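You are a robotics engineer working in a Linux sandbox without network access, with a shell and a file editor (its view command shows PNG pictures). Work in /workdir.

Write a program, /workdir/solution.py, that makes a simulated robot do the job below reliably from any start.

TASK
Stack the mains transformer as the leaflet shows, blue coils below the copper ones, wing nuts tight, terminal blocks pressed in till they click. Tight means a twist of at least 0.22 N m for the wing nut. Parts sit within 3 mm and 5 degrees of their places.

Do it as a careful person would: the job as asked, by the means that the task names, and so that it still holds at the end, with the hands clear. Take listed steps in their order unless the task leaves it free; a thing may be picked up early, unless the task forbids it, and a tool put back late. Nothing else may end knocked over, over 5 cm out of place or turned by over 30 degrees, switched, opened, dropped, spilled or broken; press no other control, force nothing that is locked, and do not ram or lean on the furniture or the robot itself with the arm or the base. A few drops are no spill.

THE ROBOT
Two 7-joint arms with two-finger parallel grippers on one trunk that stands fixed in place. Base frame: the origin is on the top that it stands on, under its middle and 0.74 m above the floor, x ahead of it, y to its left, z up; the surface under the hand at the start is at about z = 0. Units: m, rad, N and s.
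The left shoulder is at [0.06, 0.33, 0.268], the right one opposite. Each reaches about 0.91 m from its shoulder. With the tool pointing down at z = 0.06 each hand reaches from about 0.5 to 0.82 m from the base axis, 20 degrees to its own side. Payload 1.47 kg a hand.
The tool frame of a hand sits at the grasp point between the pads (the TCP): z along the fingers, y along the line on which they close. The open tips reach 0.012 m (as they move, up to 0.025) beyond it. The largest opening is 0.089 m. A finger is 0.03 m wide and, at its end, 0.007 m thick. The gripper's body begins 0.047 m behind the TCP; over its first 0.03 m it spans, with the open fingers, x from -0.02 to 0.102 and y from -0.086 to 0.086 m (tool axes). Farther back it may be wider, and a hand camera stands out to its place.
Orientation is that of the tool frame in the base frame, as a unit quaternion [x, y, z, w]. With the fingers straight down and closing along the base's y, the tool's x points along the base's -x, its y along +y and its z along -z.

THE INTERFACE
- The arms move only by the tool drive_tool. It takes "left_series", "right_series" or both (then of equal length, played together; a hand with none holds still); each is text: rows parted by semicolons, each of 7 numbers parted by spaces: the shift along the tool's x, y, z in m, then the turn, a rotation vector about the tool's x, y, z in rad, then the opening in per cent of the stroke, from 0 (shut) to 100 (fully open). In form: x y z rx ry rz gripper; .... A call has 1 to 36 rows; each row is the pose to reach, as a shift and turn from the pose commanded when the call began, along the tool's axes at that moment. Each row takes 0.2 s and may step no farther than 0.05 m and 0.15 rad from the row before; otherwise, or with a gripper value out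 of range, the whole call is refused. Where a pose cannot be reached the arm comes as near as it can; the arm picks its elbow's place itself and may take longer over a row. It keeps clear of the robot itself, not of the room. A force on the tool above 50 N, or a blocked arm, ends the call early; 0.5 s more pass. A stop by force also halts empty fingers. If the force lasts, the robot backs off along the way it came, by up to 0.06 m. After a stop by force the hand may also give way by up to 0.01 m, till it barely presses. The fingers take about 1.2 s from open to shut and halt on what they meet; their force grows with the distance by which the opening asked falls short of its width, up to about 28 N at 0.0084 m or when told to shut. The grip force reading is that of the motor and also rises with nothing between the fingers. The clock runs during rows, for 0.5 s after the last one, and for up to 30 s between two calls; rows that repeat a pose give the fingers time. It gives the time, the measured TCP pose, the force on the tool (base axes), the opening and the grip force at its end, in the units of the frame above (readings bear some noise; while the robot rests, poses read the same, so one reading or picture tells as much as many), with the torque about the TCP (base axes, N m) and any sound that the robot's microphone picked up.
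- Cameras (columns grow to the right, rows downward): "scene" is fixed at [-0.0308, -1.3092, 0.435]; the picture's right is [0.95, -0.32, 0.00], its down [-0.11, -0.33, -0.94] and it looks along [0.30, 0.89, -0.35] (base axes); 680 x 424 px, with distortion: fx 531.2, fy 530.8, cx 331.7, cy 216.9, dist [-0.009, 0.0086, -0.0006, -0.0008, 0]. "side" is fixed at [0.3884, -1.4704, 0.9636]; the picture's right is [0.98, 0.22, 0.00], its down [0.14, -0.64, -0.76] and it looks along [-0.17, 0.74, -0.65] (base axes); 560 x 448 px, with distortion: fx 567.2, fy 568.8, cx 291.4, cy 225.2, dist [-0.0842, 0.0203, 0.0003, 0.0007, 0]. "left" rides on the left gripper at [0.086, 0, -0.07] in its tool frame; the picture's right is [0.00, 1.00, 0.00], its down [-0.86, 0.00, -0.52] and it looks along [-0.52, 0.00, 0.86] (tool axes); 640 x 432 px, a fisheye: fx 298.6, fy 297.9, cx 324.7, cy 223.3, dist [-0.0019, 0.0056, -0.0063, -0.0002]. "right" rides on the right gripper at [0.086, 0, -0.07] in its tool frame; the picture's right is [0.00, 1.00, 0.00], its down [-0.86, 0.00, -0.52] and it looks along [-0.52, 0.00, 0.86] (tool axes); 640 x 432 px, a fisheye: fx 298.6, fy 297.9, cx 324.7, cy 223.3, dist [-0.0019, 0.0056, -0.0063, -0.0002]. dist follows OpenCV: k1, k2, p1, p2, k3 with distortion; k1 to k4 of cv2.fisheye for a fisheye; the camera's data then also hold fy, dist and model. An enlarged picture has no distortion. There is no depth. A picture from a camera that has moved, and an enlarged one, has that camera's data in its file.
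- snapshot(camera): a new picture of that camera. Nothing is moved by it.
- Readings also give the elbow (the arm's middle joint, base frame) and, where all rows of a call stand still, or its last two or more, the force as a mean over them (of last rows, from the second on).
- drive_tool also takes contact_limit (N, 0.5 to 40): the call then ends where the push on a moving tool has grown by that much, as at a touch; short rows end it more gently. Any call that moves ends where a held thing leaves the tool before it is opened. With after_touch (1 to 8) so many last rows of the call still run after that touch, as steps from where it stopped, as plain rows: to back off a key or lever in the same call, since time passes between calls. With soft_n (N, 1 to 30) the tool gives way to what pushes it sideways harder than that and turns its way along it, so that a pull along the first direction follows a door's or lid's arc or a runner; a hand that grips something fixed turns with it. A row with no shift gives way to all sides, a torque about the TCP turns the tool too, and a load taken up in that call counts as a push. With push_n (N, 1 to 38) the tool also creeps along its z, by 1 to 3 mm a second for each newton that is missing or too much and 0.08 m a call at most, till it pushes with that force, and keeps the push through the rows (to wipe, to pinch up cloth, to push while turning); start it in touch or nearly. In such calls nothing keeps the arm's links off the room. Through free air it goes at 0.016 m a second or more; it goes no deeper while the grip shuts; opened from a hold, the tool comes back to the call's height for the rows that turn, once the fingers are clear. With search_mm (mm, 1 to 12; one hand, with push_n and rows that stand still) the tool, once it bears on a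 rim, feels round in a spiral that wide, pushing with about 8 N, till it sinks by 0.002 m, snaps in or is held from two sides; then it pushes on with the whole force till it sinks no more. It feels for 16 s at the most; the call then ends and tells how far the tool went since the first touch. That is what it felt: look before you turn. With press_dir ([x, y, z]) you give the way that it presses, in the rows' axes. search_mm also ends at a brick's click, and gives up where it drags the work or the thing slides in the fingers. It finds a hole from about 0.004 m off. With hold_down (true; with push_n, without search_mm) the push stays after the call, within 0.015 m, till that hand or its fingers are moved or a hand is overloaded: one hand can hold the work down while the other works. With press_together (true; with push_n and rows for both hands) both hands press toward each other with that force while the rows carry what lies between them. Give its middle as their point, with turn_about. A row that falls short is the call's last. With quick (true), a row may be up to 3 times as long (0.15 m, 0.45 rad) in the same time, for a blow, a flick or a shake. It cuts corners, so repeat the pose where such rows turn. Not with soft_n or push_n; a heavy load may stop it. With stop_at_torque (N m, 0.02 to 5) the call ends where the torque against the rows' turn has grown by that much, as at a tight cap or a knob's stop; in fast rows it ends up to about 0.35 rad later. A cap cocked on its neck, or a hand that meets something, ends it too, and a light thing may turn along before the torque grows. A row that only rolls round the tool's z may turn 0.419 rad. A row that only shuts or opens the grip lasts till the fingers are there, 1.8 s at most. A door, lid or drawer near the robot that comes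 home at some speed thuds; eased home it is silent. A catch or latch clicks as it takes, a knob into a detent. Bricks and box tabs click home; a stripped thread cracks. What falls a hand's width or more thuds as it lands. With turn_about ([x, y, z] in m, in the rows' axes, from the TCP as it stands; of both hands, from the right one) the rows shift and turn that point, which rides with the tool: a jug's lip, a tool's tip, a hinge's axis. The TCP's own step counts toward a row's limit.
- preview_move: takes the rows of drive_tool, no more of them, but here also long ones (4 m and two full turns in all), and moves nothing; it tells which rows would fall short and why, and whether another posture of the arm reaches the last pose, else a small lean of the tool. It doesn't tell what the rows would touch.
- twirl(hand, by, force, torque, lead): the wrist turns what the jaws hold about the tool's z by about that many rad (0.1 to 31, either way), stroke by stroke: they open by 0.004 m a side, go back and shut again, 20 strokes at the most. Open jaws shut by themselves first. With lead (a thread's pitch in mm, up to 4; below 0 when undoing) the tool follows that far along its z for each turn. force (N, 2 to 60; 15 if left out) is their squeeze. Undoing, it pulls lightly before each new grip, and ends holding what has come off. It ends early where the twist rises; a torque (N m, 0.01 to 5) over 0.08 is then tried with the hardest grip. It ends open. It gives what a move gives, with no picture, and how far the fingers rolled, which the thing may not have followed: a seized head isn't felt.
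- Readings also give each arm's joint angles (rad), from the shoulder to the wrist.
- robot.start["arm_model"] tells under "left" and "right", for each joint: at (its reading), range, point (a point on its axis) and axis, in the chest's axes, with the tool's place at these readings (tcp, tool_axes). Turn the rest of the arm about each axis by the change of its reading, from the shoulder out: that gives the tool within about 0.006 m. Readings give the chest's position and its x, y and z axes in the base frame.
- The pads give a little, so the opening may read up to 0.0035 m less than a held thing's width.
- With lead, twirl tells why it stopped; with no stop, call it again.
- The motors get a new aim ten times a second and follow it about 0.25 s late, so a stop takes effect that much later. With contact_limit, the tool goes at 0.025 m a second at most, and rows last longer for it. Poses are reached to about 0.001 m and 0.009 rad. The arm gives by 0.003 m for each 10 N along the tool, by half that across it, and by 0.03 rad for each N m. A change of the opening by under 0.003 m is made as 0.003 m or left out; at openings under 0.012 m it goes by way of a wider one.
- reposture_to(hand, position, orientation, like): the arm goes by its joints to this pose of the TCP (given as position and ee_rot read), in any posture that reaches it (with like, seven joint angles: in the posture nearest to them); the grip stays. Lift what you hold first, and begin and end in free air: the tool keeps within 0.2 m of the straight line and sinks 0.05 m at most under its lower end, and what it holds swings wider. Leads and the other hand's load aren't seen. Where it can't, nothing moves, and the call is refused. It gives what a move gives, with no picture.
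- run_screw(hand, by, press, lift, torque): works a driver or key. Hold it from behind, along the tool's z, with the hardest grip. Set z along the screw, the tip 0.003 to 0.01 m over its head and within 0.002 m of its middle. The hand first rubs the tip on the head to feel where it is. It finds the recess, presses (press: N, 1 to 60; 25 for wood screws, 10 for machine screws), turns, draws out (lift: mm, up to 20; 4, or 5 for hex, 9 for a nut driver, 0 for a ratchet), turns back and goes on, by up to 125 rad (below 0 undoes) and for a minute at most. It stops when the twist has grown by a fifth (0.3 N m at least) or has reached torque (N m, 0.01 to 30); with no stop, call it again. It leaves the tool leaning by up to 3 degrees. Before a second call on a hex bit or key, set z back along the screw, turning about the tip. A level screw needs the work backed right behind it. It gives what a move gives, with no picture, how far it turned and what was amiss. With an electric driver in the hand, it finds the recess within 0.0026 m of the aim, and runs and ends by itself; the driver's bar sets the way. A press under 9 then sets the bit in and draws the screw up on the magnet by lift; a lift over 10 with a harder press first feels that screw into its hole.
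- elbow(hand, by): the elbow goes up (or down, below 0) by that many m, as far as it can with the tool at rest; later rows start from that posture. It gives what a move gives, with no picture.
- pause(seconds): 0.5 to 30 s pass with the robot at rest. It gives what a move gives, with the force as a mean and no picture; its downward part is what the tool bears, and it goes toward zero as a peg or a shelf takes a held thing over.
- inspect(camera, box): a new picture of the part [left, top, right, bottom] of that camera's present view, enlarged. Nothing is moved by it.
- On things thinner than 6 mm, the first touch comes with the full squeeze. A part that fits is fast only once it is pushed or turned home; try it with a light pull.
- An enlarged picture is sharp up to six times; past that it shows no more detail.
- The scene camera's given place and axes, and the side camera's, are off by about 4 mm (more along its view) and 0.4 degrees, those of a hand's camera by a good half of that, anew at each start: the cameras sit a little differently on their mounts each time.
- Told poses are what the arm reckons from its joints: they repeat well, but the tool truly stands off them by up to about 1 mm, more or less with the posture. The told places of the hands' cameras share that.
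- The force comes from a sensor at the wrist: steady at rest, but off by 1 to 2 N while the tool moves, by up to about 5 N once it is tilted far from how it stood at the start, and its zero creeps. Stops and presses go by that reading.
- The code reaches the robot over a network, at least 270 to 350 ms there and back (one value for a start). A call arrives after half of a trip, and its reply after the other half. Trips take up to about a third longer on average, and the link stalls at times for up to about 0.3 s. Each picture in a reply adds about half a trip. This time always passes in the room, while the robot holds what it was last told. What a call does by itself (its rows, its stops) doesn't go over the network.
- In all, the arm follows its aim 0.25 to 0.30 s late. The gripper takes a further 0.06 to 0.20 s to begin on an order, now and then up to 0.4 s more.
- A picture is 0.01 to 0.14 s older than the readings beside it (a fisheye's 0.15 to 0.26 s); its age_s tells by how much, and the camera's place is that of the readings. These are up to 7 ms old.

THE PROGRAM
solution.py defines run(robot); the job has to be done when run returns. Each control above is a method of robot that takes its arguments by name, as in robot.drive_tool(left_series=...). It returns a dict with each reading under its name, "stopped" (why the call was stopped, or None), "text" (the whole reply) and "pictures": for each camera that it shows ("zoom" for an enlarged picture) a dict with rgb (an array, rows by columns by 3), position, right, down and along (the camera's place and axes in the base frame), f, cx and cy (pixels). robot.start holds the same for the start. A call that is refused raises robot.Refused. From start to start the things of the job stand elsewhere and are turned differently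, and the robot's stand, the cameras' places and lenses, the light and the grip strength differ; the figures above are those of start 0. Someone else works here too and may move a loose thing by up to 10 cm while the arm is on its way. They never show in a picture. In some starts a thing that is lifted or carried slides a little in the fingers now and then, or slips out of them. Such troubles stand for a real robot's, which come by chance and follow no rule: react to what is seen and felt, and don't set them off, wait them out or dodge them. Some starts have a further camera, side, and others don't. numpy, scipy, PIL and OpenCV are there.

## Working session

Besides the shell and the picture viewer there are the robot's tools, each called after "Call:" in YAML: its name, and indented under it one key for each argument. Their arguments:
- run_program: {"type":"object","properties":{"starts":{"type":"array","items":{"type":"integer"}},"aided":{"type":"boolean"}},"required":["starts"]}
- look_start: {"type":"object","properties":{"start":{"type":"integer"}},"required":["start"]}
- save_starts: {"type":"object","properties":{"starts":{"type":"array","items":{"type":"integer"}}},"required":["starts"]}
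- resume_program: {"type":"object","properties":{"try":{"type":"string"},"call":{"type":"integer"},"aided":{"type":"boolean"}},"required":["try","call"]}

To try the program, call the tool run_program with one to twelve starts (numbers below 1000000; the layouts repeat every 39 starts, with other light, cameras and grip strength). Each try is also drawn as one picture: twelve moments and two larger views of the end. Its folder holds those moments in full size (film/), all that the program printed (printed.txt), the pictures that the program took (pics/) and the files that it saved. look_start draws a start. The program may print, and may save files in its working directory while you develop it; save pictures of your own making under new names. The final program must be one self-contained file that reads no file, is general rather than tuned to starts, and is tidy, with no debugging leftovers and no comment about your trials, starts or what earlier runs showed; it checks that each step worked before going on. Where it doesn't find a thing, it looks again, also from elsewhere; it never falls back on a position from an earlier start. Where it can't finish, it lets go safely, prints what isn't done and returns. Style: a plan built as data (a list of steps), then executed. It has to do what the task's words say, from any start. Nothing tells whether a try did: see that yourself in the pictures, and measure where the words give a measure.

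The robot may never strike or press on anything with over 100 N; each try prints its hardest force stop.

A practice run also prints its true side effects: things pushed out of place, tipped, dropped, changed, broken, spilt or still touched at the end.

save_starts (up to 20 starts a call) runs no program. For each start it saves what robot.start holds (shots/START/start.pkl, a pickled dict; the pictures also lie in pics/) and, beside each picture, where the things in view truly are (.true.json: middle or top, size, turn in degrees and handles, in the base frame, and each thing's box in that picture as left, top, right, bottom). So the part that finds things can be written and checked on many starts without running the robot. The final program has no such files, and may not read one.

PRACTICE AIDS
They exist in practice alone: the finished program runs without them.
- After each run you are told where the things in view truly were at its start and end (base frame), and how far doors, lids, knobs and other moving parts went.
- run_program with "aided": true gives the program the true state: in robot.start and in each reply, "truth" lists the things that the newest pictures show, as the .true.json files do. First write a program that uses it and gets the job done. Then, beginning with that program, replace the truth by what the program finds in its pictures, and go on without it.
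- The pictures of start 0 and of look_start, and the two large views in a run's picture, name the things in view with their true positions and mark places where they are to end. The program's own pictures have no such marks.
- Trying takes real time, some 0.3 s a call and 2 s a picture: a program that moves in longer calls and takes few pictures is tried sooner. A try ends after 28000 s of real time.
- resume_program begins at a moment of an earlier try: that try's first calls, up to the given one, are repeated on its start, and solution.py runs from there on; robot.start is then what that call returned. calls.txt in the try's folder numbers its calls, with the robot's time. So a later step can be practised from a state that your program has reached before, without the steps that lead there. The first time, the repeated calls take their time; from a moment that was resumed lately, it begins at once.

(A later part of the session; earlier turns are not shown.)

```bash
cd /workdir && ls && wc -l src/*.py && awk 'length>120{print FILENAME": "FNR}' src/*.py && ls runs | tail -15 && cat build.py
```

```text
all.py
build.py
dev
mont.py
pics
runs
shots
solution.py
src
src_034
src_037
src_038
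src_039
src_039b
src_041
src_042
src_043
src_044
start0
   146 src/a_geometry.py
   368 src/b_shapes.py
   488 src/c_vision.py
   314 src/d_arm.py
   185 src/e_bench.py
   354 src/f_planner.py
   597 src/g_worker.py
    47 src/h_plan.py
  2499 total
src/f_planner.py: 257
043_start84
043_start89
043_start92
044_start20
044_start21
044_start22
044_start23
044_start24
044_start25
044_start26
044_start27
044_start28
044_start59
044_start62
044_start65
import glob,sys,base64,pickle
# build.py [hooks] [other dev files] [RUN:CALL]  -- RUN:CALL embeds runs/RUN/v/stateCALL.pkl for resume_program
src=''.join(open(f).read() for f in sorted(glob.glob('/workdir/src/*.py')))
for extra in sys.argv[1:]:
    if ':' in extra:
        run,call=extra.split(':')[:2]; f=glob.glob(f'/workdir/runs/{run}*/v/state{int(call):04d}.pkl')[0]; raw=open(f,'rb').read()
        step=sum(bool(t[2]) for t in pickle.loads(raw)['things']) if extra.count(':')==1 else int(extra.split(':')[2])
        src+=f'\n_RESUME=({base64.b64encode(raw)!r},{step},{int(call)})\n'; print('resume',f,'at step',step)
    else: src+='\n\n'+open(f'/workdir/dev/{extra}.py').read()
compile(src,'solution.py','exec');open('/workdir/solution.py','w').write(src);print(len(src.splitlines()),'lines')
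```

```bash
cd /workdir && diff -r src_044 src | head -400
```

```text
diff -r src_044/b_shapes.py src/b_shapes.py
199,202c199,204
<     "robot": Shape([drum(60, s * 330, 150, 130, 300) for s in (1, -1)]
<                    + [drum(0, 0, 30, 92, 60), box(-12, 0, 88, 186, 58, 56)]
<                    + [drum(30 - z / 4, 0, z, 52, 60) for z in range(140, 700, 60)]),
<     "parked arm": Shape([drum(0, 0, 400, 230, 520)]),
---
>     "robot": Shape([solid for s in (1, -1) for solid in (
>         drum(60, s * 330, 12, 128, 24), drum(60, s * 330, 40, 118, 80), drum(60, s * 330, 100, 108, 200),
>         drum(60, s * 330, 250, 130, 100), box(0, s * 330, 25, 96, 60, 50))]
>         + [drum(0, 0, 30, 92, 60), box(-12, 0, 88, 186, 58, 56)]
>         + [drum(30 - z / 4, 0, z, 52, 60) for z in range(140, 700, 60)]),
>     "parked arm": Shape([drum(0, 0, 200, 150, 60), drum(0, 0, 440, 230, 440)]),
295a298,302
> def skin_of(shape, pose):
>     """Points all over the outside of the thing."""
>     return to_world(pose, shape.outline(np.ones(3))[:, :3])
> 
> 
297c304
<     return to_world(pose, shape.outline(np.ones(3))[:, :3])[:, Z].min()
---
>     return skin_of(shape, pose)[:, Z].min()
diff -r src_044/d_arm.py src/d_arm.py
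237a238,240
>         if "blocked" in str(stopped):
>             self.follow([raised(self.aim, 15 * MM, way)])
>             raise Blocked(f"the {self.name} arm met something on its way down")
253,255c256,258
<     def lift_elbow(self):
<         """Long moves let the elbow drift to one side, where the joints soon reach their stops."""
<         if abs(self.joints[2]) > 0.7:
---
>     def lift_elbow(self, drift=0.7):
>         """Long moves let the elbow drift to one side, where it hangs low and the joints soon reach their stops."""
>         if abs(self.joints[2]) > drift:
diff -r src_044/e_bench.py src/e_bench.py
35c35
<         self.area = np.array([-0.05, -1.05, 0.7, 0.7])
---
>         self.area = np.array([-0.17, -1.05, 0.7, 0.7])
136,139c136,143
<         if flat.score < thing.score - 0.04:
<             return thing
<         known = self.floor_under(flat.pose[:3, 3])
<         return replace(flat, pose=levelled(shape, flat.pose, known if abs(floor - known) < 3 * MM else floor))
---
>         if flat.score < thing.score - 0.04 and slant_of(shape, thing.pose) * shape.radius > 2.5 * MM:
>             return replace(thing, pose=self.grounded(shape, thing.pose))
>         return replace(flat, pose=self.grounded(shape, flat.pose), score=max(flat.score, thing.score))
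> 
>     def grounded(self, shape, pose):
>         """The pose, set on the known floor if it is nearly there; pictures tell heights poorly."""
>         gap = lowest_of(shape, pose) - self.floor_under(pose[:3, 3])
>         return raised(pose, -gap * (abs(gap) < 3.5 * MM))
diff -r src_044/f_planner.py src/f_planner.py
8a9
> ALL_ROUND = list(itertools.product(np.arange(24) * math.pi / 12, np.radians(np.arange(-30, 61, 15))))
14c15
<     width: float
---
>     width: float            # 0 for shut tips that only bear on the part
112c113
<     points = to_world(thing.pose, thing.shape.outline(np.ones(3))[:, :3])
---
>     points = skin_of(thing.shape, thing.pose)
114c115
<     for heading, lean in itertools.product(np.arange(24) * math.pi / 12, np.radians(np.arange(-30, 61, 15))):
---
>     for heading, lean in ALL_ROUND:
129a131,139
> def touches(thing):
>     """Ways for the shut finger tips to bear on top of a part, so as to slide it."""
>     middle = to_world(thing.pose, np.average(thing.shape.inner, 0, thing.shape.bulk))
>     top = (*middle[:2], skin_of(thing.shape, thing.pose)[:, Z].max())
>     tools = [tool_pose(top, heading, lean) @ shift(PAD_HALF_WIDTH * np.sign(lean), 0, -tip_reach(0))
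>              for heading, lean in ALL_ROUND]
>     return [Grip(inverse(thing.pose) @ tool, 0.0, 0.0, True) for tool in tools]
> 
> 
230c240
<         """A leg that moves the thing to a free spot with any grip that gets at it."""
---
>         """A leg that gets the thing into the open, by sliding it or with any grip that gets at it."""
232a243
>         rough = [rough_grips(thing, TIP_CLEAR + share * height) for share in (0, 0.3, 0.55)]
234,235c245
<                    for grips in (grips_of(thing.kind), *(rough_grips(thing, TIP_CLEAR + share * height)
<                                                          for share in (0, 0.3, 0.55))) if grips]
---
>                    for grips in (grips_of(thing.kind), touches(thing), *rough) if grips]
238c248,250
<                 return self.to_stop(thing, thing.pose, seat, grips, start)
---
>                 if grips[0].width:
>                     return self.to_stop(thing, thing.pose, seat, grips, start)
>                 return self.slide(thing, grips, start)
240a253,270
>     def slide(self, thing, grips, start):
>         """A leg that slides the thing to where it can be taken, and pushes nothing else on the way."""
>         skin = np.pad(skin_of(thing.shape, np.eye(4)), ((0, 0), (0, 1)))
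>         others, floor = [*self.bench.besides(thing), self.bench.room], floor_of(thing.shape, thing.pose) + 1.5 * MM
>         tracks = np.array([[shift(*turn(Z, k * math.pi / 8)[:2, X] * way) @ thing.pose for way in np.linspace(0, far, 9)]
>                            for k in range(16) for far in (0.035, 0.07)])
>         rooms = clearance(moved_balls(tracks, skin), others, above=floor)
>         free = (rooms.min(1) > min(rooms[0, 0], 2 * MM) - 0.5 * MM) & [self.bench.covers(end) for end in tracks[:, -1]]
>         if free.any() and np.isfinite(start).any():
>             middles, ends = tracks[free, 4], tracks[free, -1]
>             again = np.minimum(self.costs(thing, ends, False).min((1, 2)), BAD_ROUTE) - rooms[free, -1] / (15 * MM)
>             on_the_way = np.maximum(*(self.costs(thing, poses, False, grips=grips) for poses in (middles, ends)))
>             costs = start + on_the_way / 2 + again[:, None, None]
>             end, hand, grip = np.unravel_index(costs.argmin(), costs.shape)
>             if np.isfinite(costs.min()):
>                 return Leg(thing, self.hands[hand], grips[grip], Seat(ends[end]), False)
>         raise GiveUp(f"the {thing.kind} cannot be slid away")
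> 
277a308,312
> 
>     def forearm_room(self, hand):
>         """How far the forearm, held as it is now, would be from all things once the hand has come down."""
>         balls = hand.arm.link_balls(hand.joints[None])[0] - (0, 0, LOOK_HEIGHT, 0)
>         return clearance(balls, self.bench.besides(hand.load)[1:])
diff -r src_044/g_worker.py src/g_worker.py
10a11
> TRIFLES = ("nut", "terminal", "washer", "spacer")       # light enough to be knocked aside by a falling part
20c21
< TILES = list(itertools.product((0.15, 0.43), (-0.39, -0.13, 0.13, 0.39)))     # to search, with y from the core
---
> TILES = list(itertools.product((-0.05, 0.19, 0.45), (-0.39, -0.13, 0.13, 0.39)))     # to search, with y from the core
50c51,52
<                     return hand.follow(path)
---
>                     hand.follow(path)
>                     return hand.lift_elbow(0.3) if self.planner.forearm_room(hand) < 10 * MM else None
178,180c180,183
<         """Rounds of guesses worth a closer look: round the pose near, and then all over the bench."""
<         core = self.bench.of_kind("core")[0]
<         tiles = [shift(x, self.bench.room.pose[1, 3] + y) for x, y in TILES]
---
>         """Rounds of guesses worth a closer look: round the pose near, all over the bench, and the faint ones."""
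>         bench, faint = self.bench, []
>         core = bench.of_kind("core")[0]
>         tiles = [shift(x, bench.room.pose[1, 3] + y) for x, y in TILES]
187,189c190,206
<                 guesses = self.bench.guesses(kind, place, pictures)
<                 yield [guess.pose for rank, guess in enumerate(guesses[:4]) if self.bench.covers(guess.pose)
<                        and guess.score > (KNOWN_SUPPORT if count else 0.1 * rank)]
---
>                 guesses = [guess for guess in bench.guesses(kind, place, pictures) if bench.covers(guess.pose)]
>                 plain = [guess for rank, guess in enumerate(guesses[:4])
>                          if guess.score > (KNOWN_SUPPORT if count else 0.1 * rank)]
>                 faint += guesses[len(plain):]
>                 yield plain
>         yield distinct(faint)[:10]
> 
>     def look_closely(self, kind, guess):
>         """The best fit of a thing near the guess. What lies beside it may have been knocked, and is fitted anew."""
>         shape, bench = SHAPES[kind], self.bench
>         pictures = self.look_about(guess[:3, 3], max(NEAR_BY, guess[2, 3] + 0.12), 2 * shape.radius + 0.07)
>         if len(pictures) < 2:
>             return Thing(kind, guess)
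>         for other in bench.besides(*bench.fitted):
>             if other.kind in TRIFLES and gap_between(other.pose, guess) < shape.radius + other.shape.radius:
>                 self.measure(other, pictures, ON_TOP, (12 * MM, 12 * MM, 0, 0, 0, 0.7))
>         return bench.locate(kind, guess, pictures)
196,199c213
<                 height, size = max(NEAR_BY, guess[2, 3] + 0.12), 2 * best.shape.radius + 0.07
<                 pictures = self.look_about(guess[:3, 3], height, size)
<                 if len(pictures) > 1:
<                     best = max(best, self.bench.locate(kind, guess, pictures), key=lambda each: each.score)
---
>                 best = max(best, self.look_closely(kind, guess.pose), key=lambda each: each.score)
203,206c217,222
<                 best.sure = True
<                 self.bench.things.append(best)
<                 return best
<         raise GiveUp(f"a {kind} is nowhere to be seen")
---
>                 break
>         if best.score < FAINT_SUPPORT:
>             raise GiveUp(f"a {kind} is nowhere to be seen")
>         best.sure = True
>         self.bench.things.append(best)
>         return best
266a283,296
>     def drag(self, leg):
>         """Bears on the part with the shut finger tips and slides it along."""
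>         hand, thing, touch, way = leg.hand, leg.thing, leg.start, (leg.end - leg.start)[:3, 3]
>         depth = min(np.ptp(skin_of(thing.shape, thing.pose)[:, Z]) - 1 * MM, 12 * MM)
>         hand.asked = 0
>         self.travel(hand, raised(touch, LOOK_HEIGHT / 2), [touch, leg.end])
>         self.planner.failed.append((hand, touch))
>         hand.follow([raised(touch, 10 * MM)])
>         if hand.lower(raised(touch, -depth), 2, 1 * MM) > 0.7 * MM:
>             hand.drive(between(hand.aim, shift(*way) @ hand.aim, 3 * MM), push_n=4,
>                        press_dir=(-hand.aim[2, :3]).tolist())
>             thing.pose = shift(*(hand.pose - touch)[:2, 3]) @ thing.pose
>         hand.rise(LOOK_HEIGHT / 2)
> 
515a546,549
>                     if not leg.grip.width:
>                         self.drag(leg)
>                         thing = self.find_again(thing)
>                         continue
```

```bash
cd /workdir && cat dev/hooks.py && ls runs/044_start22/v | grep state | tr '\n' ' ' && cat dev/lg.sh dev/ld.sh
```

```text
# ---- dev hooks
import time as _time, pickle as _pickle, traceback as _tb, os as _os
_LOG=open('log.txt','w'); _T0=_time.time(); _ST={'calls':0,'clock':0,'n':0,'truth':None}
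np.set_printoptions(suppress=True,precision=2,linewidth=200)
_os.makedirs('v',exist_ok=True)
def log(*a):
    _LOG.write('[%d %.0f %.0fs] '%(_ST['calls'],_ST['clock'],_time.time()-_T0)+' '.join(str(x) for x in a)+'\n');_LOG.flush()
def _d(T):
    return '(%.1f %.1f %.1f y%.1f t%.1f)'%(*(T[:3,3]*1e3),math.degrees(math.atan2(T[1,0],T[0,0])),math.degrees(math.acos(min(1,np.abs(T[2,:3]).max()))))
def _tool(T):
    return '(%.1f %.1f %.1f h%.0f l%.0f)'%(*(T[:3,3]*1e3),math.degrees(math.atan2(T[0,1],-T[1,1])),math.degrees(lean_of(T)))
class _Robot:
    def __init__(s,r): s._r=r; s.start=r.start; s.Refused=r.Refused
    def __getattr__(s,n):
        f=getattr(s._r,n)
        def g(**k):
            _ST['calls']+=1
            try: r=f(**k)
            except s._r.Refused as e:
                log('REFUSED',n,e);raise
            _ST['clock']=r.get('clock',_ST['clock'])
            if 'truth' in r and r['truth']: _ST['truth']=r['truth']
            if n=='preview_move':
                if 'fall short' in r['text']: log('  preview:',r['text'][:40]+' ... '+r['text'][-170:].replace('\n',' '))
            elif n not in('inspect','snapshot'):
                h=k.get('hand') or ('left' if 'left_series' in k else 'right')
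                T=make_pose(Rotation.from_quat(r[h+'_ee_rot']).as_matrix(),r[h+'_position'])
                opt={a:b for a,b in k.items() if 'series' not in a and a not in('like','orientation','position')}
                rows=k[h+'_series'].count(';')+1 if h+'_series' in k else ''
                ex={a:b for a,b in r.items() if a not in s.start and 'joints allow' not in a and a!='truth' and 'mean force' not in a and not a.startswith('stopped')}
                log('   .',n[:5],h[0],rows,opt or '',_tool(T),'op %.1f'%(r[h+'_opening']*1e3),'g%.0f'%r[h+'_gripper_force'],'F',r[h+'_ft_force'],'Tz',r[h+'_wrist_torque'][2],'Q'+','.join('%.1f'%q for q in r[h+'_joint angles'])+' e%.0f'%(r[h+'_elbow'][2]*100),(r['stopped'] or '').replace('the force on the tool changed by as much as was asked; the commanded pose now lies on the row','contact').replace(' hand)',')')[:110],ex or '')
            return r
        return g
def _wrap(cls,name,before=None,after=None):
    f=getattr(cls,name,None)
    if f is None: return
    def g(*a,**k):
        c=before(*a,**k) if before else None
        try: r=f(*a,**k)
        except Trouble as e:
            if not hasattr(e,'seen'): e.seen=1; log('TROUBLE in',name,':',e)
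            raise
        if after: after(r,c,*a,**k)
        return r
    setattr(cls,name,g)
def _draw(pic,thing,pose,others):
    im=(255*(pic.image/255)**.8).astype(np.uint8).copy()
    e=pic.visible_edges(thing.shape,pose,others)
    for u in pic.project(to_world(pose,e[:,:3])): cv2.circle(im,(int(u[0]*16),int(u[1]*16)),20,(255,0,255),-1,cv2.LINE_AA,4)
    return im
def _keep(pic):
    ok,jpg=cv2.imencode('.jpg',pic.data['rgb'],[1,95])
    return dict({k:v for k,v in pic.data.items() if k!='rgb'},jpg=jpg,tool=pic.tool,opening=pic.opening,mount=pic.hand.mount_error,in_hand=pic.hand.in_hand)
def _measured(r,c,w,thing,pictures,*a,**k):
    _ST['n']+=1;n=_ST['n'];others=w.bench.besides(thing)
    D=thing.pose[:3,3]-c[:3,3]
    log('  measure#%d'%n,thing.kind,r,'s%.2f'%thing.score,_d(thing.pose),'moved',D*1e3,'%.1fdeg'%math.degrees(angle_between(c,thing.pose)))
    _pickle.dump(dict(kind=thing.kind,before=c,after=thing.pose,args=a,kw=k,pics=[_keep(p) for p in pictures],others=[(t.kind,t.pose) for t in others],load=[i for i,t in enumerate(others) if t is pictures[0].hand.load]),open('v/%03d.pkl'%n,'wb'))
_wrap(Worker,'measure',lambda w,t,*a,**k:t.pose,_measured)
_fit_load=fit_load
def fit_load(shape,gripped,picture,others):
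    pose,score,slid=r=_fit_load(shape,gripped,picture,others);_ST['n']+=1;n=_ST['n'];kind=picture.hand.load.kind;t=picture.tool
    log('  LOAD#%d'%n,kind,'SLID' if slid else 'held','s%.2f'%score,(pose-gripped)[:3,3]@t[:3,:3]*1e3,np.degrees(to_twist(inverse(t)@pose@inverse(gripped)@t)[3:]))
    _pickle.dump(dict(kind=kind,before=gripped,after=pose,pics=[_keep(picture)],others=[(t.kind,t.pose) for t in others]),open('v/%03d.pkl'%n,'wb'))
    return r
_wrap(Planner,'first_leg',lambda *a:_time.time(),lambda r,c,p,t,s:log('LEG',t.kind,_d(t.pose),r.hand.name,'w%.0f'%(r.grip.width*1e3),_tool(t.pose@r.grip.tool),'->',_tool(r.seat.place@r.grip.tool),'last' if r.last else 'stop','%.1fs'%(_time.time()-c)))
_wrap(Worker,'calibrate',lambda w,h:h.calibrated,lambda r,c,w,h:c or log('CALIBRATED',h.name,h.calibrated,to_twist(h.mount_error)*1e3))
_wrap(Bench,'find',None,lambda r,c,b,kind,*a,**k:log('FIND',kind,['%s %.2f'%(_d(t.pose),t.score) for t in r]))
for _n in('drag','take','put','travel','swing','align','fit','straighten','seek','plug','screw','deliver','measure_holder','withdraw','tighten','run_down','measure_nut'):
    _wrap(Worker,_n,lambda *a,_n=_n,**k:log(' >',_n) if _n in('drag','put','straighten','seek','plug','screw','withdraw','tighten') else None)
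def _near_truth(thing):
    ts=[t for t in (_ST['truth'] or []) if isinstance(t,dict) and 'centre' in t]
    t=min(ts,key=lambda t:np.linalg.norm(np.array(t['centre'])-thing.pose[:3,3]),default=None)
    return t and (t['name'],t['centre'])
def _located(r,c,b,kind,guess,pictures):
    _ST['n']+=1;n=_ST['n']
    log('LOCATE#%d'%n,kind,'guess',_d(guess),'->',_d(r.pose),'slant %.0f s%.2f'%(math.degrees(slant_of(r.shape,r.pose)),r.score),len(pictures),'views %.0fs'%(_time.time()-c),_near_truth(r))
    _pickle.dump(dict(kind=kind,before=guess,after=r.pose,pics=[_keep(p) for p in pictures],others=[(t.kind,t.pose) for t in b.things]),open('v/%03d.pkl'%n,'wb'))
_wrap(Bench,'locate',lambda *a:_time.time(),_located)
def _searching(b,kind,near,pictures):
    _ST['n']+=1;n=_ST['n'];log('SEARCH#%d'%n,kind,near[:3,3]*1e3,len(pictures),'views')
    _pickle.dump(dict(kind=kind,before=near,after=near,pics=[_keep(p) for p in pictures],others=[(t.kind,t.pose) for t in b.things]),open('v/%03d.pkl'%n,'wb'))
_wrap(Bench,'guesses',_searching,lambda r,*a:log('  GUESSES',['%.0f %.0f %.0f s%.2f'%(*t.pose[:3,3]*1e3,t.score) for t in r[:4]]))
_wrap(Planner,'retreat',None,lambda r,*a:log('RETREAT',len(r)))
_W={}
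_wrap(Worker,'__init__',None,lambda r,c,w,*a:_W.update(w=w))
def _save_state(*a,**k):
    w=_W['w'];b=w.bench
    _pickle.dump(dict(things=[(t.kind,t.pose,(b.fitted[t].pose,b.fitted[t].holder.kind) if t in b.fitted else False,{k:v for k,v in vars(t).items() if k not in('kind','pose')}) for t in b.things],area=b.area,room=b.room.pose,mount={n:(h.mount_error,h.calibrated) for n,h in w.hands.items()},parked=[h.name for h in w.parked],start={k:v for k,v in w.robot.start.items() if k in('arm_model','chest axes','chest position')},hands={n:(h.aim,h.asked) for n,h in w.hands.items()}),open('v/state%04d.pkl'%_ST['calls'],'wb'))
_wrap(Planner,'first_leg',_save_state)
def _restore(w,blob):
    import base64
    st=_pickle.loads(base64.b64decode(blob));b=w.bench;b.things=[]
    for k,p,f,x in st['things']:
        t=Thing(k,p);vars(t).update(x);b.things.append(t)
        if f:b.fitted[t]=f
    for t,f in b.fitted.items(): b.fitted[t]=Seat(shift(z=t.level),b.things[1]) if f is True else Seat(f[0],b.of_kind(f[1])[0])
    b.area=st['area'];b.room.pose=st['room']
    for n,(m,c) in st['mount'].items(): w.hands[n].mount_error,w.hands[n].calibrated=m,c
    w.parked={w.hands[n] for n in st['parked']}
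    for n,(a,o) in st.get('hands',{}).items(): w.hands[n].aim,w.hands[n].asked=a,o
_run=run
_RESUME=None
def run(robot):
    robot=_Robot(robot)
    if _RESUME:
        import base64
        blob,step,call=_RESUME; st=_pickle.loads(base64.b64decode(blob)); _ST['calls']=call
        print('resumed with',sorted(k for k in robot.start if 'left' not in k and 'right' not in k),list(robot.start['pictures']))
        robot.start=dict(robot.start); 
        for k,v in st.get('start',{}).items(): robot.start.setdefault(k,v)
        robot.start['pictures']=dict(robot.start.get('pictures') or {})
        for n in('left','right'):
            if n not in robot.start['pictures']: robot.start['pictures'][n]=robot.snapshot(camera=n)['pictures'][n]
        PLAN[:]=[('restore',lambda w:_restore(w,blob))]+PLAN[1+step+(step>16):]
    try: _run(robot)
    except Exception:
        log(_tb.format_exc());print(_tb.format_exc()[-300:])
    _save_state();log('END')
state0099.pkl state0128.pkl state0155.pkl state0180.pkl state0209.pkl state0237.pkl state0263.pkl state0288.pkl state0313.pkl state0337.pkl state0363.pkl state0389.pkl state0418.pkl state0444.pkl state0472.pkl state0490.pkl state0600.pkl state0603.pkl state0621.pkl state0639.pkl state0776.pkl state0804.pkl state0820.pkl state0854.pkl state0879.pkl state0903.pkl state0927.pkl state0951.pkl state0975.pkl state0999.pkl state1023.pkl state1047.pkl state1071.pkl state1095.pkl state1119.pkl state1143.pkl state1167.pkl state1192.pkl state1216.pkl state1240.pkl state1264.pkl state1288.pkl state1312.pkl state1336.pkl state1362.pkl #!/bin/bash
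# lg.sh RUN [startS]: log without drive lines and failed alternatives
grep -h -v -E '\] +\. |nut False s0.[0-5]' /workdir/runs/$(printf %03d $1)_${2:-*}/log.txt | cut -c1-150
#!/bin/bash
# ld.sh RUN FROM TO [startS]: all log lines of calls FROM..TO, shortened
awk -v a=$2 -v b=$3 '{c=substr($1,2)+0} c>=a && c<=b' /workdir/runs/$(printf %03d $1)_${4:-*}/log.txt | grep -v 'nut False s0.[0-5]' | sed -E 's/^\[([0-9]+) [0-9]+ [0-9]+s\] +/\1 /; s/ Q[-0-9.,]+ e[0-9]+/'"${Q:+&}"'/; s/stopped in row/stop/; s/: contact.*//; s/contact_limit/cl/; s/drive //' | cut -c1-${W:-150}
```

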